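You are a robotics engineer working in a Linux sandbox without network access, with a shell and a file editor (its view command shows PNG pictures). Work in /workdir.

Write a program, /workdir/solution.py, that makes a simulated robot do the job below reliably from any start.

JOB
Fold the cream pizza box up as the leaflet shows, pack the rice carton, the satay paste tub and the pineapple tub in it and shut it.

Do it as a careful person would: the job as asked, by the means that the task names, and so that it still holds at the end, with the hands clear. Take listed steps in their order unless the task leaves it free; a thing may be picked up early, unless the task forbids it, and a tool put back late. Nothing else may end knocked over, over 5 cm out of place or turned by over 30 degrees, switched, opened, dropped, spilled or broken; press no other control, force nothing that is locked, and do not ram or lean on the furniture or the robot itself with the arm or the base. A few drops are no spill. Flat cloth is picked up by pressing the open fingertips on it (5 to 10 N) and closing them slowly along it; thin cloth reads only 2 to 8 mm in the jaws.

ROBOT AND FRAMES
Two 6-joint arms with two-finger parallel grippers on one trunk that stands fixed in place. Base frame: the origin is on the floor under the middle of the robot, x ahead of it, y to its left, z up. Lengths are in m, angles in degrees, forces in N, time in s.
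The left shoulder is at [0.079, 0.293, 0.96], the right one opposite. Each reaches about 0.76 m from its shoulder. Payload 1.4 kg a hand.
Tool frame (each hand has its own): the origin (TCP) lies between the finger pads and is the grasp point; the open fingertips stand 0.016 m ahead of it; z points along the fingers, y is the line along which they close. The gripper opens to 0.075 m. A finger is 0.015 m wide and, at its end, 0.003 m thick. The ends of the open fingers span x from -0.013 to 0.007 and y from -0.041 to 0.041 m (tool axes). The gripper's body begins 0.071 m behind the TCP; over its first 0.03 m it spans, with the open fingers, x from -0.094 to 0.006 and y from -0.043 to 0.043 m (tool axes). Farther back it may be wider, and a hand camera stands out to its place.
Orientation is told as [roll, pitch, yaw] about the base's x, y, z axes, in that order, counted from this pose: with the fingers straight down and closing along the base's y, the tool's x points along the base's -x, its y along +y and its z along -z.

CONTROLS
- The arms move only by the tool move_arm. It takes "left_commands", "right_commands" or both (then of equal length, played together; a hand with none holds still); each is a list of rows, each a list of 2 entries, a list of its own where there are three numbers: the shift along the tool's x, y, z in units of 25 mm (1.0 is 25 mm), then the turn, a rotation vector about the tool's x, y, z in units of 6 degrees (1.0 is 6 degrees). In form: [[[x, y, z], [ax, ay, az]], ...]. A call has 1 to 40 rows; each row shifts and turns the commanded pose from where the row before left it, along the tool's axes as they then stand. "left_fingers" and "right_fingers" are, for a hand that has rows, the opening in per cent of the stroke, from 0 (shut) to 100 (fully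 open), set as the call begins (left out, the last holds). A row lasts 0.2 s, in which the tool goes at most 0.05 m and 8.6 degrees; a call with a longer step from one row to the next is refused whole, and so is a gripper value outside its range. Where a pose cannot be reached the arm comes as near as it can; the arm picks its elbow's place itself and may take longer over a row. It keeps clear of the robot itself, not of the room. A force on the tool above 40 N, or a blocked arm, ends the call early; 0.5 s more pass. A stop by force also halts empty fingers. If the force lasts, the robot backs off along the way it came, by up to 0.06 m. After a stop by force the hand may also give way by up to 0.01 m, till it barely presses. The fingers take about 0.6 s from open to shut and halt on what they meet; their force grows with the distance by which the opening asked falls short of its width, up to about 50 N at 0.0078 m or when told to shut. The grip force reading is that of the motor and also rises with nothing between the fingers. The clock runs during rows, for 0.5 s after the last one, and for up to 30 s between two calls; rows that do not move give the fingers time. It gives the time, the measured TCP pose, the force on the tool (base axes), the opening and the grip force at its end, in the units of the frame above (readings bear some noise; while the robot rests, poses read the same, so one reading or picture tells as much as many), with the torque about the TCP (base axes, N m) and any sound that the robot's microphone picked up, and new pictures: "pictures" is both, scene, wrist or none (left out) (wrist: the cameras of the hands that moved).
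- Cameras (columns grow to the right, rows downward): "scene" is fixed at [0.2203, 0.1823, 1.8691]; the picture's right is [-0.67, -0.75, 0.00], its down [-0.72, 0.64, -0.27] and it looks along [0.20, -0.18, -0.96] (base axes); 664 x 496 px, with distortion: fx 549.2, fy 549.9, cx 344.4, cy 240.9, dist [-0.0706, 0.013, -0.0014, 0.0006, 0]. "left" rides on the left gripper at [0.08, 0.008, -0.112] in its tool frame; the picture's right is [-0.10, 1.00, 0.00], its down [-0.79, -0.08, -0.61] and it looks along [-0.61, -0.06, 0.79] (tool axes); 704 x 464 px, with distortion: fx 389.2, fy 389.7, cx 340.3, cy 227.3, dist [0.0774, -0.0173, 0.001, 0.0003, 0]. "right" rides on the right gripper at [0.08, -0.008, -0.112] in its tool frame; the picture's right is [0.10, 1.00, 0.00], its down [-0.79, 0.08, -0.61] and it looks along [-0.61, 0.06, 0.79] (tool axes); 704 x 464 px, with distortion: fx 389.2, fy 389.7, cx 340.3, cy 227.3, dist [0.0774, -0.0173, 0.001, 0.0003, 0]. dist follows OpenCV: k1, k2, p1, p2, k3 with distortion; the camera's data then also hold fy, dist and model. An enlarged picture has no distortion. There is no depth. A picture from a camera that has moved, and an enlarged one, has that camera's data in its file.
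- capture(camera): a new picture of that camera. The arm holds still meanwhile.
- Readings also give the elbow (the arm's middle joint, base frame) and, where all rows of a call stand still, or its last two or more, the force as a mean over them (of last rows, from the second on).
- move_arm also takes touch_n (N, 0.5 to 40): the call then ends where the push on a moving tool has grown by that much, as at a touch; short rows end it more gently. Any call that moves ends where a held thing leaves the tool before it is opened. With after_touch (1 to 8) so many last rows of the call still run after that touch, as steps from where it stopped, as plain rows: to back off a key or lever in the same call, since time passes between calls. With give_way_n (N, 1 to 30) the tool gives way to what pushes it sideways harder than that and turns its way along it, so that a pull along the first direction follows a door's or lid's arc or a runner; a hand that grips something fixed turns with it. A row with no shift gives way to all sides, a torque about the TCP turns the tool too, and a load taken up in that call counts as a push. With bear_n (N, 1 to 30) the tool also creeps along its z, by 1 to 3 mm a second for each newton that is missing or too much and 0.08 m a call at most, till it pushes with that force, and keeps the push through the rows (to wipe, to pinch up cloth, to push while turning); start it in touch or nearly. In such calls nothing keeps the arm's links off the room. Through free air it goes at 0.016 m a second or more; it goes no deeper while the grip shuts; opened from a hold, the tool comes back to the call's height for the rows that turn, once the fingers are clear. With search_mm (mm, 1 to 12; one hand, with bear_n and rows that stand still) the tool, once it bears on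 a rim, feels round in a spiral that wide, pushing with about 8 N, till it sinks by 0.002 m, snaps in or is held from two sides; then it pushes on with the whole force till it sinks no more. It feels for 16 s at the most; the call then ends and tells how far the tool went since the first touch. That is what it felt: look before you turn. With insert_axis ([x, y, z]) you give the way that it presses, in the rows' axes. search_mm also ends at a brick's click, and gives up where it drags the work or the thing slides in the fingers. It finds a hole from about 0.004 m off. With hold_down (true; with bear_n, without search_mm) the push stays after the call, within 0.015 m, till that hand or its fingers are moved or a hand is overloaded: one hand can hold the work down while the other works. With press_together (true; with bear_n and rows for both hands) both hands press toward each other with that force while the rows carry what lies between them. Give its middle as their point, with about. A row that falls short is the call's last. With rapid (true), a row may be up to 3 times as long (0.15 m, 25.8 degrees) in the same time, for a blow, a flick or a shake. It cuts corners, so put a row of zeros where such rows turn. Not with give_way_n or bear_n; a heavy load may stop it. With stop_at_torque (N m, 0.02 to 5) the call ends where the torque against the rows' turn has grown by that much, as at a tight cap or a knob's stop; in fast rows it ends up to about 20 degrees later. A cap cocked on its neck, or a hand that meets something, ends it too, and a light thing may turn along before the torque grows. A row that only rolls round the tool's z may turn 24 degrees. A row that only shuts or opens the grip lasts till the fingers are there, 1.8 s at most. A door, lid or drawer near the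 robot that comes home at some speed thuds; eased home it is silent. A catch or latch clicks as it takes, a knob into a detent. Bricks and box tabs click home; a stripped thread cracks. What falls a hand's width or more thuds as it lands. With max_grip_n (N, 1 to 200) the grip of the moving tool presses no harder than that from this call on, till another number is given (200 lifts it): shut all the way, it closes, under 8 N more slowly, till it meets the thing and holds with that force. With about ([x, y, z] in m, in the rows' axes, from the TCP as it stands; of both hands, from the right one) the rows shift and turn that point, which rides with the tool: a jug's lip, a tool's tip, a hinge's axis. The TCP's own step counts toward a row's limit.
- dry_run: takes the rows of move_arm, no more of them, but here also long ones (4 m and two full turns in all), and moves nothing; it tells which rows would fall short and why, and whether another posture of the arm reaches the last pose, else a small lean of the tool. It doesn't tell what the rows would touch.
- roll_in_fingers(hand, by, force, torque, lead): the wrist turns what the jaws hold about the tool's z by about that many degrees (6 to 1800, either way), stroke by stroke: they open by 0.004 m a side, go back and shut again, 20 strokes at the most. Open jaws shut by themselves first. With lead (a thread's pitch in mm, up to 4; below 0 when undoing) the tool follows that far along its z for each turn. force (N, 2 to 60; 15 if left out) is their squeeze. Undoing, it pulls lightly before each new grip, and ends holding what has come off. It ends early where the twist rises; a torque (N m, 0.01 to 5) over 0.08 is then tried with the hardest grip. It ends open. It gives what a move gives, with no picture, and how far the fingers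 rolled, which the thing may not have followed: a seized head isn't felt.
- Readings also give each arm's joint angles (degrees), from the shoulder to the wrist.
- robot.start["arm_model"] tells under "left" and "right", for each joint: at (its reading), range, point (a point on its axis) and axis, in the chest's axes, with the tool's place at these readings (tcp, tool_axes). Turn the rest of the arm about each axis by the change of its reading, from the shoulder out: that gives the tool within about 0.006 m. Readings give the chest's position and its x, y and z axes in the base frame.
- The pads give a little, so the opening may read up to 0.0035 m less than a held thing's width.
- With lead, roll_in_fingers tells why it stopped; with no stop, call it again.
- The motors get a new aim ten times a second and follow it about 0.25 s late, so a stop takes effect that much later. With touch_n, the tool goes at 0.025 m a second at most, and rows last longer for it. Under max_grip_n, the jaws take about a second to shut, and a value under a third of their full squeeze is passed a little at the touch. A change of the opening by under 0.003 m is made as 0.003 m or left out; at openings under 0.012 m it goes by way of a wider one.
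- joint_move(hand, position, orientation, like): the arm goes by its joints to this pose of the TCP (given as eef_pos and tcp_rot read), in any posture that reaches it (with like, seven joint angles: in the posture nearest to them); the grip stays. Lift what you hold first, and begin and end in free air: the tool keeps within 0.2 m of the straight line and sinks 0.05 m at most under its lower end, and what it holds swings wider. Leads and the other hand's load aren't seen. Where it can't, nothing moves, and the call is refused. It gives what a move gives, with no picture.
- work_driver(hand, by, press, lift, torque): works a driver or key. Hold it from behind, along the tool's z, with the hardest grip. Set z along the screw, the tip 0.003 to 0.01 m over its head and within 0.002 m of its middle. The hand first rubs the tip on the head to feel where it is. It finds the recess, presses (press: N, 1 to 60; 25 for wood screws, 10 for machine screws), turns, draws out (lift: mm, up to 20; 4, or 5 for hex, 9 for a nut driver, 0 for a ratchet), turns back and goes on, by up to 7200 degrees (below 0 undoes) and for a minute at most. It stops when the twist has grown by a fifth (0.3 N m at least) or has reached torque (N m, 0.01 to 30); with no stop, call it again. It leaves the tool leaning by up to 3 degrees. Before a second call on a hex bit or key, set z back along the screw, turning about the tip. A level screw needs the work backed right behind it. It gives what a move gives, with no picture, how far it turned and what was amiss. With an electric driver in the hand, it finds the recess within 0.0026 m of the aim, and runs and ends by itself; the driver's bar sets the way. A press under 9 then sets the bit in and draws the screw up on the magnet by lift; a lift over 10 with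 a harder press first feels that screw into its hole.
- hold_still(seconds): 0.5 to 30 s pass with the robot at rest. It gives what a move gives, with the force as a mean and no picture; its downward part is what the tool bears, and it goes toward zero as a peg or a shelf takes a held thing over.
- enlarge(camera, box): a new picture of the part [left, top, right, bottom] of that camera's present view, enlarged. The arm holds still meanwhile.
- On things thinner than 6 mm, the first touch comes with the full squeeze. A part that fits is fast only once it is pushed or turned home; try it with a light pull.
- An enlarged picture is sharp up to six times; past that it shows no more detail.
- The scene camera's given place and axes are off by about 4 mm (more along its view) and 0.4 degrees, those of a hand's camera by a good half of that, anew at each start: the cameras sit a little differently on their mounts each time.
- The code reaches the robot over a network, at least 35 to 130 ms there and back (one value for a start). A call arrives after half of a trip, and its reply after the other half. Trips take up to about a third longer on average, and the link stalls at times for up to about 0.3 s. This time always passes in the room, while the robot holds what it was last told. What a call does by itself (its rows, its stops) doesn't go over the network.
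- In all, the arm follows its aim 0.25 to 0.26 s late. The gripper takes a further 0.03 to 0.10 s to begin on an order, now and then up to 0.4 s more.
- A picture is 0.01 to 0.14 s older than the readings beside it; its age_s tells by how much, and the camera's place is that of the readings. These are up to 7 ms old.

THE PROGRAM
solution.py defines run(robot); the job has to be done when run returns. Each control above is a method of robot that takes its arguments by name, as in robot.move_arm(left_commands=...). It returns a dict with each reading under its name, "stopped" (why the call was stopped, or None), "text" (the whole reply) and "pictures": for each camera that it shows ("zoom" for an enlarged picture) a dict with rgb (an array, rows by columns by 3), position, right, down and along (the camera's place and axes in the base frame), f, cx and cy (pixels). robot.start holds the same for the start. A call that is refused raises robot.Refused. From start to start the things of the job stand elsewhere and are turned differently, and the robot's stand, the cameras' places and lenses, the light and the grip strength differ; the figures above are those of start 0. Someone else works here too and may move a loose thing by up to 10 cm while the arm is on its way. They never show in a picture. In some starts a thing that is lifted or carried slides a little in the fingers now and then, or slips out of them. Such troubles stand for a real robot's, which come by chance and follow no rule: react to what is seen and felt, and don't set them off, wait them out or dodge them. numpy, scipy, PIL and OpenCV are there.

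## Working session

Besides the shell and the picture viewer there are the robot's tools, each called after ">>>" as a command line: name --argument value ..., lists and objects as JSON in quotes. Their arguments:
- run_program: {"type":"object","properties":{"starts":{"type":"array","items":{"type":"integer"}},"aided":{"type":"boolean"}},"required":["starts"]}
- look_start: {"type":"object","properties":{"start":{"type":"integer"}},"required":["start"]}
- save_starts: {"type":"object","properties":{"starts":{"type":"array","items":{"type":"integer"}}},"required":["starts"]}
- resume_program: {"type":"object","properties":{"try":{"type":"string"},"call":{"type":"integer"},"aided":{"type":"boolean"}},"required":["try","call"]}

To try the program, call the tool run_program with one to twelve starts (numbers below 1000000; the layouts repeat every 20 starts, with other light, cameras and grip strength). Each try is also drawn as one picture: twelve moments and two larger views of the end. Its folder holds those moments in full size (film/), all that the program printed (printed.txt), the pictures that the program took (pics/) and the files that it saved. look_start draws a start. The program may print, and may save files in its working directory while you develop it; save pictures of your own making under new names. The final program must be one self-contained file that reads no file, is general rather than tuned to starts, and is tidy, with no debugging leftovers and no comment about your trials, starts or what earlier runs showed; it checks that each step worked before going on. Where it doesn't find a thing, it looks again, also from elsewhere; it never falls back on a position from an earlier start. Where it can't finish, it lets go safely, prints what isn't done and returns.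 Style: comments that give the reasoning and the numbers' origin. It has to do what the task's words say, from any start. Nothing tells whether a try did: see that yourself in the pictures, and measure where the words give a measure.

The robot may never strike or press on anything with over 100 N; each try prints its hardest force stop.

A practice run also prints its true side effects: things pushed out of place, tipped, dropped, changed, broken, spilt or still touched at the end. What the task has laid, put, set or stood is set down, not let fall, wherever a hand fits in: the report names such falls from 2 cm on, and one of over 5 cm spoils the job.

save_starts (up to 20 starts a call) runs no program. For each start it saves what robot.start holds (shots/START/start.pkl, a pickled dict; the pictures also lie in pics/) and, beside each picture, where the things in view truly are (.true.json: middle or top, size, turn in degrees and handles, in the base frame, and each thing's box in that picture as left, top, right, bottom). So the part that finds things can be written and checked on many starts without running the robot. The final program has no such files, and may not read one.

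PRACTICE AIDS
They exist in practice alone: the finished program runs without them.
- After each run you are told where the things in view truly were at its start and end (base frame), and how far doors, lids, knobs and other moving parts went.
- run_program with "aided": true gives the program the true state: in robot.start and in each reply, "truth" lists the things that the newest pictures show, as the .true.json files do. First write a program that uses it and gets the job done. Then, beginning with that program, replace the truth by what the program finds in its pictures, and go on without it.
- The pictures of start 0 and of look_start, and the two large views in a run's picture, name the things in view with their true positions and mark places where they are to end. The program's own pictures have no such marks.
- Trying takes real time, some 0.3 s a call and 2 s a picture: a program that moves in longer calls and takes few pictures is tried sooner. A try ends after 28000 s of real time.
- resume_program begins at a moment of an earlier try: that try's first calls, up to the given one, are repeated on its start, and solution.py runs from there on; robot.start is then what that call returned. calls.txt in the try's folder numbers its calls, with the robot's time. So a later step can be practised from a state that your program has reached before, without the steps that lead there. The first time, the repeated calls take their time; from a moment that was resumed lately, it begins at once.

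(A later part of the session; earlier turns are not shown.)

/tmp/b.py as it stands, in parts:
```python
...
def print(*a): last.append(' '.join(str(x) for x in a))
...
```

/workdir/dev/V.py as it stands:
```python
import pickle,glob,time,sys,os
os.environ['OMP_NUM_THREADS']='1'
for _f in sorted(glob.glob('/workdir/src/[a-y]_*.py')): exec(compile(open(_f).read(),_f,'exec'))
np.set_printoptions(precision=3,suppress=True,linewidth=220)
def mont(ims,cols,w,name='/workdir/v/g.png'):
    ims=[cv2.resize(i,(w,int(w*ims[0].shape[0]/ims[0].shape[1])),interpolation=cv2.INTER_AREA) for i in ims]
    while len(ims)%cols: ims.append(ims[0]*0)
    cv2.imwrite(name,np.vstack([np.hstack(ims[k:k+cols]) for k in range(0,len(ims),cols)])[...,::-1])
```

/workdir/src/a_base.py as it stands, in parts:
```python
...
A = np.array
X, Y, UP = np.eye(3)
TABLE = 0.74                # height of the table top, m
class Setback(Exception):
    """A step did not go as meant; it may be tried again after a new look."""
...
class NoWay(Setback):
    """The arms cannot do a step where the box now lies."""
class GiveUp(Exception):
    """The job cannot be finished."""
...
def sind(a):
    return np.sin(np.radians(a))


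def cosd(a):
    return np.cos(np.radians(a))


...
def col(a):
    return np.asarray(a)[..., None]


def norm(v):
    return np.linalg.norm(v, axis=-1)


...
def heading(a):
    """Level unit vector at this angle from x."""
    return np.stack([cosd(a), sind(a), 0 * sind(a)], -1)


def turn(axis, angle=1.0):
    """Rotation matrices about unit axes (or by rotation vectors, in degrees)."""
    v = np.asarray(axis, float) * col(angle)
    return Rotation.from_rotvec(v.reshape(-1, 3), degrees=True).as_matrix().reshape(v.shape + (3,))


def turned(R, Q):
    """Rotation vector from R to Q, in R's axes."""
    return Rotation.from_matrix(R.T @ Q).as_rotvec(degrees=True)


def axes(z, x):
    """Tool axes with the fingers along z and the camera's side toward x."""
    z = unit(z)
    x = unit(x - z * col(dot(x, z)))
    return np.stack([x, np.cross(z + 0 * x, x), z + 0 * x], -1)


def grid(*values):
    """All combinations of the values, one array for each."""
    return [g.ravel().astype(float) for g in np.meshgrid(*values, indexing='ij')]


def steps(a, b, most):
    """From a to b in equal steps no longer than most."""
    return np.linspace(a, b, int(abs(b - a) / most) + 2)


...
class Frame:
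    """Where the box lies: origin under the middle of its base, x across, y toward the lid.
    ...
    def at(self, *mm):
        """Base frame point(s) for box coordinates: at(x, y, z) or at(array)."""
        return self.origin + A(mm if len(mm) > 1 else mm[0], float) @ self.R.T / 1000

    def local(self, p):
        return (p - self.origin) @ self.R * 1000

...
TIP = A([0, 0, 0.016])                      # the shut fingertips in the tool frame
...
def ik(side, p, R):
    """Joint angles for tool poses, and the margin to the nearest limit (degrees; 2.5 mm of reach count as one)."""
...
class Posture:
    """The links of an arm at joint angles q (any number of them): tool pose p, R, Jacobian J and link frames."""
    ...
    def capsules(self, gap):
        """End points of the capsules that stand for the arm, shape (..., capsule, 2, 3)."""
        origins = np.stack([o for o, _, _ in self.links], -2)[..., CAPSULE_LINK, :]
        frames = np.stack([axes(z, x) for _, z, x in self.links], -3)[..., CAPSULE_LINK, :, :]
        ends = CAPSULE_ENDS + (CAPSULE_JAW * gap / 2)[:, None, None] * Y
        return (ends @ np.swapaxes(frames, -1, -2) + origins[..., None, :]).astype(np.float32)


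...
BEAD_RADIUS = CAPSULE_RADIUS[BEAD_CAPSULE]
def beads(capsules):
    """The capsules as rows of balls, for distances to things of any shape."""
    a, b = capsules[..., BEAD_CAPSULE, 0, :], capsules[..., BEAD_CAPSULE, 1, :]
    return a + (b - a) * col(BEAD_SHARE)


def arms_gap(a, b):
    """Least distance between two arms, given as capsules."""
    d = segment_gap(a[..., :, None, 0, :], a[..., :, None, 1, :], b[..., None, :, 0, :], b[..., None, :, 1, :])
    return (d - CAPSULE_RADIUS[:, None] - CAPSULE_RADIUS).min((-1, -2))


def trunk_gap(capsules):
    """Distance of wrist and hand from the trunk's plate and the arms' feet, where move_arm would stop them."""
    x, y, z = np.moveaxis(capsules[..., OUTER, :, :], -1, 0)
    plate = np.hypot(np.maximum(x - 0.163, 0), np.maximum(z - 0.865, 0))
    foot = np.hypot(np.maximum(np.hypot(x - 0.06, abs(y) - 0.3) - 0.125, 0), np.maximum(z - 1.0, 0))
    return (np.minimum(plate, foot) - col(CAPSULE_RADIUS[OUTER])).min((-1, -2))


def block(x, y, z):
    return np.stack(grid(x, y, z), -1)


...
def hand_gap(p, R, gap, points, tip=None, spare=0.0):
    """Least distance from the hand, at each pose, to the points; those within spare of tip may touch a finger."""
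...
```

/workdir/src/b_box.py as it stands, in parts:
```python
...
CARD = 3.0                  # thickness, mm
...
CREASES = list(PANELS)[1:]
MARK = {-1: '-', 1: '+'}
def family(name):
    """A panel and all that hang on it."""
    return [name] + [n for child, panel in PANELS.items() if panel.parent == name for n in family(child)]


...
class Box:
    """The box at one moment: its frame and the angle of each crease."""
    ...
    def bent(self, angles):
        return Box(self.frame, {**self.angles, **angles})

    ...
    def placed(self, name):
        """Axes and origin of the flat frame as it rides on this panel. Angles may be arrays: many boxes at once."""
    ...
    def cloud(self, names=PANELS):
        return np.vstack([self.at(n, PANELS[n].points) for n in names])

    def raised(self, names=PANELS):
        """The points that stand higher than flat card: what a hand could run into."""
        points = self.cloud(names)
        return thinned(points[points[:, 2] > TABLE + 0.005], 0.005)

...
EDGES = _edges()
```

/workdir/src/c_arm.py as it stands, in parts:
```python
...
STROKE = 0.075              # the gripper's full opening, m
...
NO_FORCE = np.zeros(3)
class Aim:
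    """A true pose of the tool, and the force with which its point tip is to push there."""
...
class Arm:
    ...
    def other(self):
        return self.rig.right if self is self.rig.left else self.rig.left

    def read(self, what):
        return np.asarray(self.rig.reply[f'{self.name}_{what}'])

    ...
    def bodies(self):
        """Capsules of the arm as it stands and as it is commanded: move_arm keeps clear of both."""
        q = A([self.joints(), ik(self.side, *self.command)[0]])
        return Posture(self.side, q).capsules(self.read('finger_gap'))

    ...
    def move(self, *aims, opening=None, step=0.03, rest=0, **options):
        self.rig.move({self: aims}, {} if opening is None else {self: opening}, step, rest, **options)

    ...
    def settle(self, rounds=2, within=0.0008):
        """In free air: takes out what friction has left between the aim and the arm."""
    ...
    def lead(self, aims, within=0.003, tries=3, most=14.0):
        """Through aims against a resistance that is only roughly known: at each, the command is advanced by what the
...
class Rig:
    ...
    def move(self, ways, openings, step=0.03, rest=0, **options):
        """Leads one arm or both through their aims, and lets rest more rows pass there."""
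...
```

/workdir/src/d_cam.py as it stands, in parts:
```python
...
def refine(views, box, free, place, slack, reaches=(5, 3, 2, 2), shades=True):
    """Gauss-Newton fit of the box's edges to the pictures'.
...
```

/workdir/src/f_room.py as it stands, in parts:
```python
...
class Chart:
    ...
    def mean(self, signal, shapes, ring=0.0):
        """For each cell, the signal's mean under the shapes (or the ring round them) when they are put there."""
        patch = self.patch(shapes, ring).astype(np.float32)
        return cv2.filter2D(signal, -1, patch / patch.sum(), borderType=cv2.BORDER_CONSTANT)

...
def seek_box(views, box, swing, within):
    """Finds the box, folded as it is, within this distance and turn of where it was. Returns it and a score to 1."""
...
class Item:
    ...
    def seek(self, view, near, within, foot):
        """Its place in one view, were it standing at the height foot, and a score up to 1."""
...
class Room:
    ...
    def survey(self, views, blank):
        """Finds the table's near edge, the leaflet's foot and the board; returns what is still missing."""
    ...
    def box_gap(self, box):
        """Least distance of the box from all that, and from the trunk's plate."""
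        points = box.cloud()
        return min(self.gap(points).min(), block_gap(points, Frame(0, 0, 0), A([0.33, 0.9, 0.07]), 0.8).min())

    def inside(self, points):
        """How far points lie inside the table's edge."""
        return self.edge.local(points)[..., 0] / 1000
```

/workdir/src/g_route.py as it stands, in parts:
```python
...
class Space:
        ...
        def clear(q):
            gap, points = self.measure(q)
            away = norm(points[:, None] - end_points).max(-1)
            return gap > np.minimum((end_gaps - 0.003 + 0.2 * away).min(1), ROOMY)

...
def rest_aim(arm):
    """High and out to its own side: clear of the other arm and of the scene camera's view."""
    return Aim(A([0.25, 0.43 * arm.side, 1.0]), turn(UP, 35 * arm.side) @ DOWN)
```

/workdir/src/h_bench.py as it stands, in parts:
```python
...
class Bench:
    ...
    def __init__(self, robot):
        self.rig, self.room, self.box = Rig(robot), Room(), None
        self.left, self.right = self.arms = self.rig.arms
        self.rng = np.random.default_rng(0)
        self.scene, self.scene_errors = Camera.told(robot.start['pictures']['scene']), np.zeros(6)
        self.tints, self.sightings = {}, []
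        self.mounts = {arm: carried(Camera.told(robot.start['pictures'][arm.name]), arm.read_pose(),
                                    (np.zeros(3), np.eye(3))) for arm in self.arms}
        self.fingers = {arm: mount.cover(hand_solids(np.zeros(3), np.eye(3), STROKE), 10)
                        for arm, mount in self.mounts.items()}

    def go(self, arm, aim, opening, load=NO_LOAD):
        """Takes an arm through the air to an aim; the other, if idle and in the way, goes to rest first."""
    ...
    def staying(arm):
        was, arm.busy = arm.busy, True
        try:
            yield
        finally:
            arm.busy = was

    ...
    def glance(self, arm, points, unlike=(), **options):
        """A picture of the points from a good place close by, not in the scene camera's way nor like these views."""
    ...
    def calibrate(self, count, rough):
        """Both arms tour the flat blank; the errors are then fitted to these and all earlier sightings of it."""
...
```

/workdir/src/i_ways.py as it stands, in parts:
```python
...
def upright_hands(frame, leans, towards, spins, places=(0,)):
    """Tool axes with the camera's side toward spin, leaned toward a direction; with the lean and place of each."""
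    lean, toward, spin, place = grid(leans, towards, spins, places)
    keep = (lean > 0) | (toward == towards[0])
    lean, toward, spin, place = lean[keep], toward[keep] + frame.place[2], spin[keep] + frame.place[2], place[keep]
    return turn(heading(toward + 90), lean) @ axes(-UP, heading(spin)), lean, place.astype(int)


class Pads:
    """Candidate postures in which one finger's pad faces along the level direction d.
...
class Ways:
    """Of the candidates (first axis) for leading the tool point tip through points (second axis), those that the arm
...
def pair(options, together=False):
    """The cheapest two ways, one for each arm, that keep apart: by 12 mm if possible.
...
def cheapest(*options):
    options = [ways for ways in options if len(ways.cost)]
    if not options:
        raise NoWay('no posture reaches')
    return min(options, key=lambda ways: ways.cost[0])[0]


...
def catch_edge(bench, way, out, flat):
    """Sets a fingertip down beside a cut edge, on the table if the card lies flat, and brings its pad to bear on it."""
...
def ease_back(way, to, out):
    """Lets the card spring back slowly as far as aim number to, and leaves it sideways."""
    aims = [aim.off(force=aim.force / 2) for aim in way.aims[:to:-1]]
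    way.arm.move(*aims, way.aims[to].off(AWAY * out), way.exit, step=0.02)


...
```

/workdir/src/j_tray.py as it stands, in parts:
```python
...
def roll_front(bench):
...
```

```bash
cd /workdir; cat > src/k_place.py <<'E'


# ------------------------------------------------------------------------------------------------- moving the box

def between(start, goal, step=0.012):
    count = int(max(norm(goal.place[:2] - start.place[:2]) / step, abs(goal.place - start.place)[2:].max() / 3)) + 2
    return [Frame(*place) for place in np.linspace(start.place, goal.place, count)]


def fits(bench, box, spare=0.012):
    """Whether the box lies clear of all else, and so far on the table that its near side can be pressed down."""
    return bench.room.inside(box.frame.origin) > 0.094 + spare and bench.room.box_gap(box) > spare


def sweeps_clear(bench, box, goal):
    least = min(0.008, bench.room.box_gap(box) - 0.002)
    return all(bench.room.box_gap(box.put(frame)) > least for frame in between(box.frame, goal, 0.02))


def places(bench, box, yaws, tilt=0.0, near=0.3, spare=0.012):
    """Frames where the box fits, with their cost, cheapest first: both arms do best midway between their shoulders,
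    0.32 m ahead of them. near weighs the distance from where the box is; the first of the yaws is preferred."""
    x, y, k = grid(np.arange(0.32, 0.5, 0.01), np.arange(-0.02, 0.3, 0.0125), range(len(yaws)))
    cost = 100 * (np.hypot(x - 0.385, 0.6 * (y - 0.05)) + near * norm(np.c_[x, y] - box.frame.place[:2])) + 0.8 * k
    for i in np.argsort(cost):
        frame = Frame(x[i], y[i], yaws[int(k[i])], tilt)
        if bench.room.inside(frame.origin) > 0.094 + spare and fits(bench, box.put(frame), spare):
            yield frame, cost[i]


def best_place(bench, box, plan, candidates, most, enough):
    """Of up to most places, unlike each other, the one where plan comes cheapest. Stops when enough of them do."""
    tried, good = [], []
    for frame, cost in candidates:
        if all(abs((frame.place - other.place) / [0.025, 0.03, 6, 1]).max() > 1 for other in tried):
            tried.append(frame)
            try:
                good.append((plan(bench, box.put(frame))[0].cost + 0.5 * cost, len(tried), frame))
            except NoWay:
                pass
            if len(tried) == most or len(good) == enough:
                break
    if not good:
        raise NoWay('there is no place on the table where the arms can do it')
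    return min(good)[2]


FLAT_YAWS = (-4, -11, 3)    # with the lid toward the left arm and the front toward the right one


def planned(bench, plan, *args):
    """The plan for a step on the blank, which is first slid to a better place if the arms cannot do it here."""
    if fits(bench, bench.box, 0.003):
        try:
            return plan(bench, bench.box, *args)
        except NoWay:
            pass
    bring(bench, best_place(bench, bench.box, lambda *at: plan(*at, *args), places(bench, bench.box, FLAT_YAWS), 20, 3))
    return plan(bench, bench.box, *args)


def drags(arm, bench, frames, spots):
    """Ways to drag the blank with a fingertip. Card slides on the table at half the friction that a pad has on it."""
    R, lean, place = upright_hands(frames[0], (0, 20, 40), range(0, 360, 45), range(0, 360, 45), range(len(spots)))
    points = A([frame.at(np.c_[spots, [CARD] * len(spots)]) for frame in frames]).swapaxes(0, 1)[place]
    keep = hand_gap(points[:, 0] - R @ TIP, R, 0.0, bench.box.raised()) > 0.01
    travel = np.gradient(points, axis=1)
    forces = 3.7 * travel / col(norm(travel) + 2e-4) - 7 * UP
    on_table = bench.room.inside(points).min(1) > 0.015
    keep, cost = keep & on_table, 0.03 * lean + 0.5 * place
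    return Ways(arm, bench.room, R[keep], TIP, points[keep], forces[keep], cost[keep], leave=(-1, 0.03 * UP))


def plan_slide(bench, goal):
    """One finger only shifts the blank; to turn it takes one on the lid and one at the front."""
    frames = between(bench.box.frame, goal)
    if goal.place[2] == bench.box.frame.place[2]:
        return [cheapest(*(drags(arm, bench, frames, [(0, 0), (-45, 45), (-45, -45)]) for arm in bench.arms))]
    front = [(0, -110), (-45, -110)] if bench.box['front'] < 3 else []
    return pair([(drags(bench.left, bench, frames, [(0, 215), (0, 160), (-45, 160)]),
                  drags(bench.right, bench, frames, front + [(0, -30), (-35, -30)]))], together=True)


def slide(bench, goal):
    """Slides the blank to the goal, or to a stopover from where that can be done."""
    box, here = bench.box, bench.box.frame.place
    goal = Frame(*goal.place[:2], here[2]) if abs(goal.place[2] - here[2]) < 3.5 else goal
    offsets = np.stack(grid(*[np.arange(-0.06, 0.16, 0.02)] * 2), -1)
    stopovers = [Frame(*goal.place[:2] + d, yaw) for d in offsets[np.argsort(norm(offsets))]
                 for yaw in {here[2], goal.place[2]} if norm(goal.place[:2] + d - here[:2]) > 0.025 or yaw != here[2]]
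    for leg in [goal] + stopovers:
        if bench.room.inside(leg.origin) > 0.05 and bench.room.box_gap(box.put(leg)) > 0.008 and \
                sweeps_clear(bench, box, leg) and sweeps_clear(bench, box.put(leg), goal):
            try:
                ways = plan_slide(bench, leg)
                break
            except NoWay:
                continue
    else:
        raise NoWay('the blank cannot be slid to where the arms can work on it')
    for way in ways:
        bench.go(way.arm, way.hover, 0.0)
        way.arm.busy = True
    bench.confirm(ways[0].arm)
    for way in ways:
        way.arm.move(way.aims[0].off(0.008 * UP))
        way.arm.settle(1)
    bench.rig.move({w.arm: [w.aims[0].off(), w.aims[0].off(force=-7 * UP)] for w in ways}, {}, 0.004)
    bench.rig.move({w.arm: w.aims for w in ways}, {}, 0.049)
    for way in ways:
        way.arm.lead(way.aims[-1:])
        way.arm.busy = False
    bench.box = box.put(leg)
    bench.rig.move({w.arm: [w.aims[-1].off(force=-4 * UP), w.aims[-1].off(), w.exit] for w in ways}, {}, 0.012)
    bench.look()


def bring(bench, goal):
    for attempt in range(5):
        off = abs(bench.box.frame.place - goal.place)
        if norm(off[:2]) < 0.008 + 0.004 * attempt and off[2] < 3.5 + attempt and fits(bench, bench.box, 0.004):
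            return
        slide(bench, goal)
E
cat > src/l_lid.py <<'E'


# ------------------------------------------------------------------------------------------------ folding the lid
# The right hand holds the finished tray by its double front wall, and turns it to where the left can work.

GRIPS = ((25, 0), (30, -45), (15, 0), (38, -45), (15, -45))     # lean, and place along the wall (mm)
WING_YAWS, WING_TILT = (55, 65, 45, 75, 85), 15.0       # the left wrist has the range for a wing only like this
LID_YAWS = (0, 9, -9, 18)
LID_UP = {'back': 30.0, 'lid': 11.0}
LID_FOLDED = {'back': 21.0, 'lid': 11.0, 'wing-': 88.0, 'wing+': 88.0, 'flap': 69.0}


def holding(bench, frames, grip):
    """The right hand's way while it holds the front wall of the tray in these frames."""
    lean, x = grip
    R = A([axes(frame.ex * sind(lean) - frame.ez * cosd(lean), -frame.ex) for frame in frames])
    return Ways(bench.right, bench.room, R[None], TIP, A([frame.at(x, -83, 20) for frame in frames]), -7 * UP, 0.0,
                0.02, 0.05 * UP, (-1, 0.05 * UP))


def beside_grip(bench, box, grip, ways):
    return pair([(ways, holding(bench, [box.frame], grip))])


def carry_frames(bench, box, goal, grip):
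    """The frames on a clear way to the goal: straight, or by a corner at which only the turn is left or done."""
    here, there = box.frame.place, goal.place
    for corner in (here, [*there[:2], *here[2:]], [*here[:2], *there[2:]], [there[0], *here[1:]],
                   [there[0], here[1], *there[2:]]):
        corner = Frame(*corner)
        frames = between(box.frame, corner, 0.015)[:-1] + between(corner, goal, 0.015)
        if sweeps_clear(bench, box, corner) and sweeps_clear(bench, box.put(corner), goal) and \
                len(holding(bench, frames, grip).cost):
            return frames
    raise NoWay('the tray cannot be taken there')


def station(bench, box, grip, plan, yaws, tilt=0.0):
    """Where to take the tray for a step."""
    def reached(_, there):
        found = plan(bench, there, grip)
        carry_frames(bench, box, there.frame, grip)
        return found

    candidates = (c for c in places(bench, box, yaws, tilt, 0.1) if len(holding(bench, c[:1], grip).cost))
    return best_place(bench, box, reached, candidates, 60, 5)


def take_tray(bench):
    """Grips the front wall, in a way with which the steps still to come can be done."""
    box, arm = bench.box, bench.right
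    ahead = box.bent(LID_UP) if box['back'] + box['lid'] < 25 else box
    for grip in GRIPS:
        try:
            way = cheapest(holding(bench, [box.frame], grip))
            if min(box['wing-'], box['wing+']) < WING_GOOD:
                station(bench, ahead, grip, plan_wings, WING_YAWS, WING_TILT)
            break
        except NoWay:
            continue
    else:
        bring(bench, next(places(bench, box, FLAT_YAWS))[0])
        raise Setback('the front wall was out of reach')
    aim = way.aims[0]
    bench.go(arm, way.hover, 0.038)
    bench.confirm(arm)
    arm.move(aim.off(0.032 * UP))
    arm.settle()
    arm.move(aim.off(), step=0.01)
    if not 0.006 < arm.grip(0.0, max_grip_n=30) < 0.016:        # the double wall is 10 mm thick
        raise Setback('the front wall is not between the fingers')
    arm.move(aim, step=0.01)
    arm.busy, bench.grip, bench.held_at = True, grip, box.frame


def carry(bench, goal):
    frames = carry_frames(bench, bench.box.put(bench.held_at), goal, bench.grip)
    arm, aims = bench.right, cheapest(holding(bench, frames, bench.grip)).aims
    swept = cKDTree(np.vstack([bench.box.put(frame).raised() for frame in frames[::2]]))
    left = bench.left.bodies()[0]
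    if (swept.query(beads(left))[0] - BEAD_RADIUS).min() < ROOMY or \
            arms_gap(left, holding(bench, frames, bench.grip).bodies[0, 0]).min() < ROOMY:
        bench.go(bench.left, rest_aim(bench.left), STROKE)
    arm.move(*[aim.off(0.001 * UP) for aim in aims])
    arm.settle()
    arm.move(aims[-1])
    bench.box, bench.held_at = bench.box.put(goal), goal
    bench.look()


def held_plan(bench, plan, yaws, tilt=0.0, whole=None):
    """The plan for a step on the held tray, which is first taken to where this step (or whole) can be done."""
    if bench.grip and norm(bench.box.frame.local(bench.held_at.at(0, -83, 0)) - [0, -83, 0]) > 20:
        let_go(bench)
    if not bench.grip:
        take_tray(bench)
    try:
        if bench.held_at.place[3] == tilt:
            return plan(bench, bench.box, bench.grip)
    except NoWay:
        pass
    carry(bench, station(bench, bench.box.put(bench.held_at), bench.grip, whole or plan, yaws, tilt))
    return plan(bench, bench.box, bench.grip)


def let_go(bench):
    arm = bench.right
    if bench.held_at.place[3]:
        carry(bench, Frame(*bench.held_at.place[:3]))
    way = cheapest(holding(bench, [bench.held_at], bench.grip))
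    arm.move(way.aims[0].off())
    arm.grip(0.03, max_grip_n=200)
    arm.move(way.exit, step=0.015)
    arm.busy, bench.grip = False, None


def lid_rise(box):
    """The angle by which the flap's edge stands up about the back wall's crease."""
    _, y, z = box.frame.local(box.at('flap', (0, 331, 1.5)))
    return np.degrees(np.arctan2(z - 1.5, y - 86.5))


def plan_lid(bench, box, grip):
    """A pad lifts the flap's edge: first off the table, and once it stays up a little, from below to past upright."""
    frame, start = box.frame, lid_rise(box)
    flat = start < 3
    if flat:
        angles, opening, tilt, follow, deep = A([0, 1.5, 3, 5, 8, 12, 17, 23, 30, 38]), 0.06, 4, 0.55, 0.0
    else:
        angles, opening, tilt, follow, deep = np.r_[start, start + 2, steps(start + 5, 106, 7)], 0.035, 16, -0.28, 0.012
    lifted = box.bent({'back': np.minimum(angles, 90), 'lid': np.maximum(angles - 90, 0), 'flap': 0.0})
    _, along, normal = np.moveaxis(lifted.placed('flap')[0], -1, 0)
    pads = Pads(-frame.ey, opening, (tilt,), (0, 15, 30))
    R, over = turn(frame.ex, follow * (angles - angles[0])) @ pads.R[:, None], col(np.clip((angles - 70) / 20, 0, 1))
    points = lifted.at('flap', (0, 331, 1)) + (R[..., 2] * (1 - over) - along * over) * deep
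    forces = normal * col(np.minimum(1.4, 0.12 * (angles - angles[0]))) - along * col(np.interp(angles, (30, 75), (3.5, 0)))
    sprung = len(angles) // 3 + 1
    ways = Ways(bench.left, bench.room, R, pads.tip, points, forces, 0.1 * pads.lean, opening,
                0.03 * UP + BESIDE * frame.ey, (sprung, 0.04 * UP + AWAY * frame.ey))
    return beside_grip(bench, box, grip, ways)[0], flat, sprung


def raise_lid(bench):
    way, flat, sprung = held_plan(bench, plan_lid, LID_YAWS)
    out = bench.box.frame.ey
    catch_edge(bench, way, out, flat)
    way.arm.move(*way.aims[1:], step=0.012)
    ease_back(way, sprung, out)
    bench.look({'back': (0, 7, 25)} if flat else {'back': (0, 30, 50), 'lid': (-3, 11, 25)})


def smoothest(margins, swings):
    """For each row of margins, the lid's swing to use: far from the joints' limits, and changing slowly from nil."""
    costs = np.maximum(20 - margins, 0) ** 2 + 1e4 * (margins < 5) + 0.5 * abs(swings)
    total, came_from, columns = costs[0] + 1e6 * (swings != 0), [], np.arange(len(swings))
    for row in costs[1:]:
        options = A([total, np.r_[total[1:], 1e9] + 3, np.r_[1e9, total[:-1]] + 3])
        came_from.append(columns + A([0, 1, -1])[options.argmin(0)])
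        total = row + options.min(0)
    path = [total.argmin()]
    for row in came_from[::-1]:
        path.append(row[path[-1]])
    return A(path[::-1])


def plan_wing(bench, box, grip, s):
    """The lid is too soft to push a wing against, so the wing is pinched from its upper end and twisted about its
    crease. The lid may be swung meanwhile where that spares the wrist."""
    angles, swings, lean = steps(min(box['wing' + MARK[s]], 100), 168, 8), np.arange(-24, 25, 6.), 30
    swung = box.bent({'back': box['back'] + 0.55 * swings, 'lid': box['lid'] + 0.45 * swings})
    across, along, normal = np.moveaxis(swung.placed('lid')[0], -1, 0)
    wing = s * across * cosd(angles)[:, None, None] + normal * sind(angles)[:, None, None]
    R = axes(-along * cosd(lean) - wing * sind(lean), -wing)
    points = swung.at('lid', (s * 77, 264.5, 1.5)) + 0.029 * wing
    q, margins = ik(bench.left.side, points - R @ TIP, R)
    margins = np.minimum(margins, 1000 * trunk_gap(Posture(bench.left.side, q).capsules(0.01)) + 5)
    for j, swing in enumerate(swings):
        if bench.room.box_gap(box.bent({name: swung[name][j] for name in ('back', 'lid')})) < 0.008:
            margins[:, j] = -20
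    path = np.arange(len(angles)), smoothest(margins, swings)
    R, sprung = R[path], int(np.searchsorted(angles, 89))
    ways = Ways(bench.left, bench.room, R[None], TIP, points[path], NO_FORCE, 0.1 * abs(swings[path[1]]).mean(), 0.034,
                -0.05 * R[0, :, 2], (sprung, -0.06 * R[sprung, :, 2]))
    return beside_grip(bench, box, grip, ways)[0], sprung


def plan_wings(bench, box, grip):
    return max((plan_wing(bench, box, grip, s) for s in (1, -1)), key=lambda found: found[0].cost)


def pinch_card(bench, way):
    arm, aim = way.arm, way.aims[0]
    bench.go(arm, way.hover, way.opening)
    arm.move(aim.back(0.03))
    arm.settle()
    arm.move(aim, step=0.01)
    arm.settle(1)
    if not 0.001 < arm.grip(0.0, max_grip_n=200) < 0.006:       # the card reads 2 mm
        raise Setback('the card is not between the fingers')


def fold_wing(bench, s):
    way, sprung = held_plan(bench, lambda *at: plan_wing(*at, s), WING_YAWS, WING_TILT, plan_wings)
    pinch_card(bench, way)
    way.arm.move(*way.aims[1:], step=0.012, rest=5)
    way.arm.move(*way.aims[sprung:][::-1])
    way.arm.grip(0.026, rest=2)
    way.arm.move(way.exit, step=0.015)
    bench.look(lid_doubt(bench.box), {'wing' + MARK[s]: (-5, 88, 125)})


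def lid_doubt(box, back=0.0):
    return {'back': (box['back'] - 16, box['back'] + back, box['back'] + 8),
            'lid': (box['lid'] - 6, box['lid'], box['lid'] + 6)}


def plan_flap(bench, box, grip):
    """The flap is pinched and turned over, with the lid laid back so that the wrist can follow it."""
    keys = A([[box['back'], box['lid'], box['flap']], [18, 6, max(50, box['flap'])], [14, 6, 132], [22, 10, 70]])
    states = np.vstack([keys[:1]] + [np.linspace(a, b, int(abs(b - a).max() / 8) + 2)[1:] for a, b in zip(keys, keys[1:])])
    driven = box.bent(dict(zip(('back', 'lid', 'flap'), states.T)))
    side, lean, x = grid((-1, 1), (-40, -25, -12, 0, 12, 25, 40), (-30, 0, 30))
    z = heading(lean - 90)
    R = driven.placed('flap')[0] @ axes(z, col(side) * np.cross(UP, z))[:, None]
    points = driven.at('flap', np.c_[x, 307 + 0 * x, 1.5 + 0 * x][:, None])
    ways = Ways(bench.left, bench.room, R, TIP, points, NO_FORCE, 0.06 * abs(lean) + 0.02 * abs(x), 0.034,
                -0.06 * R[:, 0, :, 2], (-1, -0.06 * R[:, -1, :, 2]))
    return beside_grip(bench, box, grip, ways)[:1]


def fold_flap(bench):
    way, = held_plan(bench, plan_flap, LID_YAWS, whole=plan_rest)
    pinch_card(bench, way)
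    for first in range(1, len(way.aims), 3):
        way.arm.move(*way.aims[first:first + 3], step=0.012)
        way.arm.settle(1, 0.003)
    way.arm.grip(0.026, rest=2)
    way.arm.move(way.exit, step=0.015)
    bench.look(lid_doubt(bench.box, 21 - bench.box['back']), {'flap': (-10, 69, 110)})


def plan_rest(bench, box, grip):
    """The flap's plan, for a place where the box can also be packed and shut."""
    way, = plan_flap(bench, box, grip)
    way.cost += plan_end(bench, box, grip)[0].cost
    return way,


WING_GOOD = 80      # degrees from which a wing slides inside the side wall
E
cat > src/m_pack.py <<'E'


# ------------------------------------------------------------------------------------------- packing and shutting

GRASP_HEIGHT = 0.013        # of the fingertips over what a thing stands on, m
GRASP_LEANS = (25, 32, 18)  # with the camera's side lowered, which keeps the fingers' broad side over the walls


def grasps(bench, item, point, azimuths, lean, opening, card=NO_LOAD):
    side = heading(A(azimuths, float))
    return Ways(bench.right, bench.room, axes(-UP * cosd(lean) - side * sind(lean), side), TIP, point[None], NO_FORCE,
                0.1 * abs(lean - 25), opening, 0.07 * UP, (0, 0.07 * UP), card, but=item)


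def putting(bench, box, item, lean):
    return grasps(bench, item, box.frame.at(*item.spot, CARD + 1000 * GRASP_HEIGHT), box.frame.place[2] + A([180, 0]),
                  lean, item.size[1] + 0.008, box.raised())


def plan_pack(bench, box, item):
    """The same lean for taking and putting, so that the thing stays upright."""
    azimuths = np.arange(0, 360, 15) if item.round else item.frame.place[2] + A([0, 180])
    point, found = item.frame.origin + UP * (item.foot - TABLE + GRASP_HEIGHT), []
    for lean in GRASP_LEANS:
        takes, puts = grasps(bench, item, point, azimuths, lean, STROKE, box.raised()), putting(bench, box, item, lean)
        if len(takes.cost) and len(puts.cost):
            put = puts[0]
            roll = abs(ik(-1, takes.poses[0][:, 0], takes.poses[1][:, 0])[0] - ik(-1, put.hover.p, put.hover.R)[0])[:, 5]
            cost = takes.cost + put.cost + 0.02 * roll
            found.append((cost.min(), lean, takes[cost.argmin()], put))
    if not found:
        raise NoWay(f'the {item.name} is out of reach')
    return min(found)[2:]


def pack(bench, item):
    arm = bench.right
    if not item.frame:
        bench.find(item)
    for _ in range(4):      # the hand's camera has the last word on where the thing is
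        take, put = plan_pack(bench, bench.box, item)
        before = item.frame
        bench.go(arm, take.hover, STROKE)
        if not bench.spot(item, bench.take(arm), 0.04):
            bench.find(item)
        if norm(item.frame.origin - before.origin) < 0.015:
            break
    else:
        raise Setback(f'the {item.name} was not where it had been seen')
    take, put = plan_pack(bench, bench.box, item)
    if norm(turned(arm.aim.R, take.hover.R)) > 12:
        bench.go(arm, take.hover, STROKE)
    aim = take.aims[0]
    arm.move(aim.off(0.033 * UP))
    arm.settle()
    arm.move(aim, step=0.01)
    arm.settle(1)
    if abs(arm.grip(0.0, max_grip_n=15) - item.size[1]) > 0.007:
        raise Setback(f'the {item.name} is not between the fingers')
    corners = item.frame.at(500 * item.size * block((-1, 0, 1), (-1, 1), (0, 2))) + UP * (item.foot - TABLE)
    load, item.frame = (corners - aim.p) @ aim.R, None
    bench.load = item
    arm.move(take.exit, step=0.02)
    bench.go(arm, put.hover, item.size[1], load)
    bench.confirm(arm)
    aim = put.aims[0]
    arm.move(aim.off(0.05 * UP))
    arm.settle()
    arm.move(aim.off(0.004 * UP), step=0.01)
    arm.settle(1)
    arm.move(aim.off(force=-2 * UP), step=0.004)
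    width = float(arm.read('finger_gap'))
    arm.grip(width + 0.008, aim.off(), 2, max_grip_n=200)
    bench.load = None
    arm.move(put.exit, step=0.015)
    item.frame, item.foot = Frame(*aim.point[:2], bench.box.frame.place[2]), TABLE + CARD / 1000
    if not bench.spot(item, bench.take(arm), 0.04):
        bench.find(item)


def lowered(box, inclination):
    """The box with its lid pushed to this inclination; the back wall goes first, till it meets the sides."""
    back = np.interp(inclination, (20, 45, 125), (10, 22, 90))
    return box.bent({'back': back, 'lid': inclination - back})


def lid_push(box, inclination, force=None):
    """Points on the lid's outside and forces: near its far edge at first, nearer its hinge once the lid is over."""
    there, far = lowered(box, inclination), np.interp(inclination, (45, 115, 130), (151, 88, 90))
    beneath = (163 - far) * np.tan(np.radians(np.maximum(0, 63 - inclination)))     # the finger's flank meets it first
    force = np.interp(inclination, (41, 100, 160), (0.3, 1.8, 3)) if force is None else force
    return there.at('lid', np.stack(np.broadcast_arrays(25, 131.5 + far, -2 - beneath), -1)), \
        there.along('lid', UP) * col(force)


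# y and z (mm) of the right fingertip and its push along y and z (N): it stops the box from sliding, stands back
# while the flap comes over, and then tucks the flap behind the front wall.
TUCK = A([(-92, 30, 0, 0), (-112, 35, 0, 0), (-112, 60, 0, 0), (-96, 60, 0, 0), (-87, 58, 2, -1), (-78, 55, 3, -1),
          (-70, 53, 4, -1), (-85, 54, 0, 0)], float)
LID_OVER, LID_LOW = 132, 163    # inclinations at which the back wall is upright, and the flap is at the front wall


def plan_shut(bench, box):
    frame = box.frame
    angles = np.r_[steps(box['back'] + box['lid'], LID_OVER, 5), steps(LID_OVER, LID_LOW, 3)[1:], 166, 169, 172, 180]
    points, forces = lid_push(box, angles)
    left, right = Pads(-frame.ey, 0.0, (45,), (0, 15)), Pads(frame.ey, 0.0, (15,), (0, 15, 30))
    start = -0.01 * lowered(box, angles[0]).along('lid', UP) - 0.06 * left.R[:, :, 2]
    pushes = Ways(bench.left, bench.room, left.R, TIP, points, forces, 0.2 * left.lean, 0.0, start, (-1, 0.04 * UP))
    tucks = Ways(bench.right, bench.room, right.R, TIP, frame.at(np.c_[0 * TUCK[:, 0] - 15, TUCK[:, :2]]),
                 TUCK[:, 2:] @ [frame.ey, UP], 0.1 * right.lean, 0.0, 0.04 * UP - 0.003 * frame.ey,
                 (-1, 0.035 * (UP - frame.ey)))
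    options = [(pushes.cost[i] + tucks.cost[j], i, j) for i in range(len(pushes.cost)) for j in range(len(tucks.cost))
               if arms_gap(pushes.bodies[i, 0, 1:-2, None], tucks.bodies[j, 0, 1:3]).min() > 0.005 and
               arms_gap(pushes.bodies[i, 0, -6:-2, None], tucks.bodies[j, :, 3:-1].reshape(-1, 23, 2, 3)).min() > 0.003]
    if not options:
        raise NoWay('the two hands find no room to shut the lid')
    cost, i, j = min(options)
    push = pushes[i]
    push.cost = cost
    return push, tucks[j], angles


def plan_end(bench, box, _):
    """The plan for shutting, for a place where the box can also be packed."""
    box = box.bent(LID_FOLDED)
    push, *_ = plan_shut(bench, box)
    push.cost += max(cheapest(*(putting(bench, box, item, lean) for lean in GRASP_LEANS[:2])).cost
                     for item in bench.room.items)
    return push,


def shut(bench):
    push, tuck, angles = plan_shut(bench, bench.box)
    left, right, box = bench.left, bench.right, bench.box

    def lower(start, end):
        left.move(*[aim for aim, a in zip(push.aims, angles) if start < a <= end], step=0.012)
        if norm(left.read('ft_force')) > 14:
            raise Setback('the lid jams')

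    def bear(inclination, force):       # and a little toward the front, which keeps the back wall upright
        point, force = lid_push(box, inclination, force)
        left.move(Aim.at(point, push.hover.R, force - 2 * box.frame.ey), step=0.005)

    bench.go(right, tuck.hover, 0.0)
    bench.confirm(right)
    right.move(tuck.aims[0].off(-0.004 * box.frame.ey))
    right.settle()
    right.move(tuck.aims[0], step=0.005)
    with bench.staying(right):
        bench.go(left, push.hover, 0.0)
    left.move(push.hover.back(-0.06))
    left.settle(1)
    lower(0, 80)
    lower(80, LID_OVER)
    right.move(*tuck.aims[1:3])
    right.settle()
    lower(LID_OVER, 150)
    lower(150, LID_LOW)
    right.move(tuck.aims[3], step=0.005)
    bear(164, 4)
    right.lead(tuck.aims[4:7], 0.002)
    for inclination in (166, 169, 172):
        bear(inclination, 5)
    right.move(tuck.aims[7], tuck.exit, step=0.01)
    left.move(push.aims[-1].off(force=-2 * UP), step=0.004, rest=3)
    left.move(push.aims[-1].off(), push.exit, step=0.008)
    bench.box = box.bent({'back': 89.0, 'lid': 90.0, 'flap': 90.0})
    bench.look({'back': (10, 89, 92), 'lid': (0, 90, 97)})
E
cat > src/n_run.py <<'E'


# --------------------------------------------------------------------------------------------------------- the job

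def back_off(bench):
    """Takes the push off both hands, sets down or opens what they hold, and lifts them clear."""
    for arm in sorted(bench.arms, key=lambda arm: arm.busy):
        arm.trim, arm.busy = np.zeros(6), False
        now, gap = arm.now(), float(arm.read('finger_gap'))
        try:
            if arm is bench.right and bench.load and gap > 0.02:
                arm.move(now.off(UP * (TABLE + 0.01 - now.point[2])), step=0.005, touch_n=6)
        except Setback:     # the touch that was wanted
            now = arm.now()
        for part in (lambda: arm.move(now, step=0.01), lambda: gap > 0.001 and arm.grip(gap + 0.015, max_grip_n=200),
                     lambda: arm.move(now.back(0.03), now.back(0.03).off(0.03 * UP), step=0.012)):
            try:
                part()
            except Setback:
                pass
    if bench.grip:
        bench.box = bench.box.put(Frame(*bench.box.frame.place[:3]))
    bench.grip = bench.load = None


def insist(bench, what, step, good, fair=None, tries=4):
    """Repeats a step till the pictures show it done well; in the end it is enough if it is done fairly."""
    for _ in range(tries):
        if good():
            return
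        try:
            step()
        except Setback as setback:
            print(f'{what}: {setback}')
            back_off(bench)
            bench.look_afresh()
    if not (fair or good)():
        raise GiveUp(what)


def bend_to(bench, crease, least, fair, step, *args):
    insist(bench, f'folding the {crease}', lambda: step(bench, *args), lambda: bench.box[crease] > least,
           lambda: bench.box[crease] > fair)


def get_bearings(bench):
    for arm in sorted(bench.arms, key=lambda arm: -arm.side * arm.command[0][1]):
        bench.go(arm, rest_aim(arm), STROKE)
    bench.find_blank()
    bench.find_room(bench.calibrate(6, True))


def lay_out(bench):
    bring(bench, next(places(bench, bench.box, FLAT_YAWS, spare=0.018))[0])
    bench.calibrate(4, False)


def fold_tray(bench):
    for s in (1, -1):
        bend_to(bench, 'side' + MARK[s], 11, 8, tip_blank, s)
    for s in (1, -1):
        bend_to(bench, 'side' + MARK[s], 72, 62, raise_side, s)
    for ear in ('front ear+', 'front ear-', 'back ear+', 'back ear-'):
        bend_to(bench, ear, 76, 66, fold_ear, ear)
    bend_to(bench, 'front', 28, 22, lift_front)
    insist(bench, 'locking the front wall', lambda: roll_front(bench),
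           lambda: min(bench.box[name] for name in family('front')) > 78)


def fold_lid(bench):
    insist(bench, 'raising the lid', lambda: raise_lid(bench), lambda: lid_rise(bench.box) > 28, tries=6)
    for s in (1, -1):
        bend_to(bench, 'wing' + MARK[s], WING_GOOD, 76, fold_wing, s)
    bend_to(bench, 'flap', 58, 50, fold_flap)
    held_plan(bench, plan_end, LID_YAWS)
    let_go(bench)
    bench.look()


def fill(bench):
    for item in bench.room.items:
        insist(bench, f'packing the {item.name}', lambda: pack(bench, item), lambda: is_packed(bench, item))


def is_packed(bench, item):
    item.packed = False
    if item.frame:
        corners = item.frame.at(500 * item.size * (TUB_LABEL / 0.0185 if item.round else block((-1, 1), (-1, 1), (0,))))
        item.packed = abs(bench.box.frame.local(corners)[:, :2] - [0, 2]).max() < 72
    return item.packed


def close(bench):
    insist(bench, 'shutting the lid', lambda: shut(bench), lambda: bench.box['back'] + bench.box['lid'] > 174, tries=1)
    for arm in bench.arms:
        bench.go(arm, rest_aim(arm), STROKE)


STAGES = [get_bearings, lay_out, fold_tray, fold_lid, fill, close]
E
cat > src/h_bench2.py <<'E'

    def find_blank(self):
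        view = self.take()
        box, score = seek_box([view], Box(Frame(0.4, 0.1, 0)), 180, 0.45)
        self.box = refine([view], box, {}, (0.01, 0.01, 3, 0), (0, 0), shades=False)[0]

    def find_room(self, views):
        for attempt in range(4):
            missing = self.room.survey(views, self.box)
            if attempt and not missing:
                break
            board = self.room.board or Frame(0.42, -0.2, 0)
            views.append(self.glance(self.right, board.at(block((-70, 0, 70), (-120, -60, 0, 60, 120), (30,))), views[-1:]))
        else:
            raise GiveUp('finding the ' + ' and '.join(missing))
        for item in self.room.items:
            item.frame = self.room.board
            if not any(self.spot(item, view, 0.2) for view in views[::-1][:3]):
                item.frame = None

    def spot(self, item, view, within):
        score, frame = item.seek(view, item.frame.origin, within, item.foot)
        if score > 0.5:
            item.frame = frame
        return score > 0.5

    def find(self, item):
        raise GiveUp('finding the ' + item.name)

    def confirm(self, arm):
        pass

    def views_of(self, box, names):
        """Pictures of the named panels: two from the hands that are free, and the scene camera's."""
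        points = np.vstack([box.at(name, EDGES[name][0]) for name in names])
        free, views = [arm for arm in self.arms if not arm.busy], []
        free.sort(key=lambda arm: -arm.now().point[2])
        for arm in (free * 2)[:2]:
            views.append(self.glance(arm, points, views))
        return views + [self.take(of=box.cloud())]

    def look(self, *doubts):
        self.box = self.box.bent({name: values[1] for doubt in doubts for name, values in doubt.items()})
        named = [name for doubt in doubts for name in doubt]
        names = list(dict.fromkeys([m for name in named for m in family(name)] * 1 + ['side-', 'side+', 'front', 'back']))
        self.box = self.track(self.views_of(self.box, names if named else CREASES), self.box, doubts)

    def track(self, views, box, doubts):
        return box

    def look_afresh(self):
        self.look()
E
python3 - <<'E'
p='/workdir/src/h_bench.py'; s=open(p).read()
s=s.replace("        self.tints, self.sightings = {}, []\n","        self.tints, self.sightings = {}, []\n        self.grip = self.held_at = self.load = None     # how and where the tray is held; the item being carried\n")
open(p,'w').write(s)
E
ls src/[a-y]_*.py; python3 -c "exec(open('/workdir/dev/V.py').read())"
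```

```text
src/a_base.py
src/b_box.py
src/c_arm.py
src/d_cam.py
src/e_cal.py
src/f_room.py
src/g_route.py
src/h_bench.py
src/h_bench2.py
src/i_ways.py
src/j_tray.py
src/k_place.py
src/l_lid.py
src/m_pack.py
src/n_run.pyTraceback (most recent call last):
  File "<string>", line 1, in <module>
    exec(open('/workdir/dev/V.py').read())
    ~~~~^^^^^^^^^^^^^^^^^^^^^^^^^^^^^^^^^^
  File "<string>", line 3, in <module>
  File "/workdir/src/h_bench2.py", line 2
    def find_blank(self):
IndentationError: unexpected indent
```

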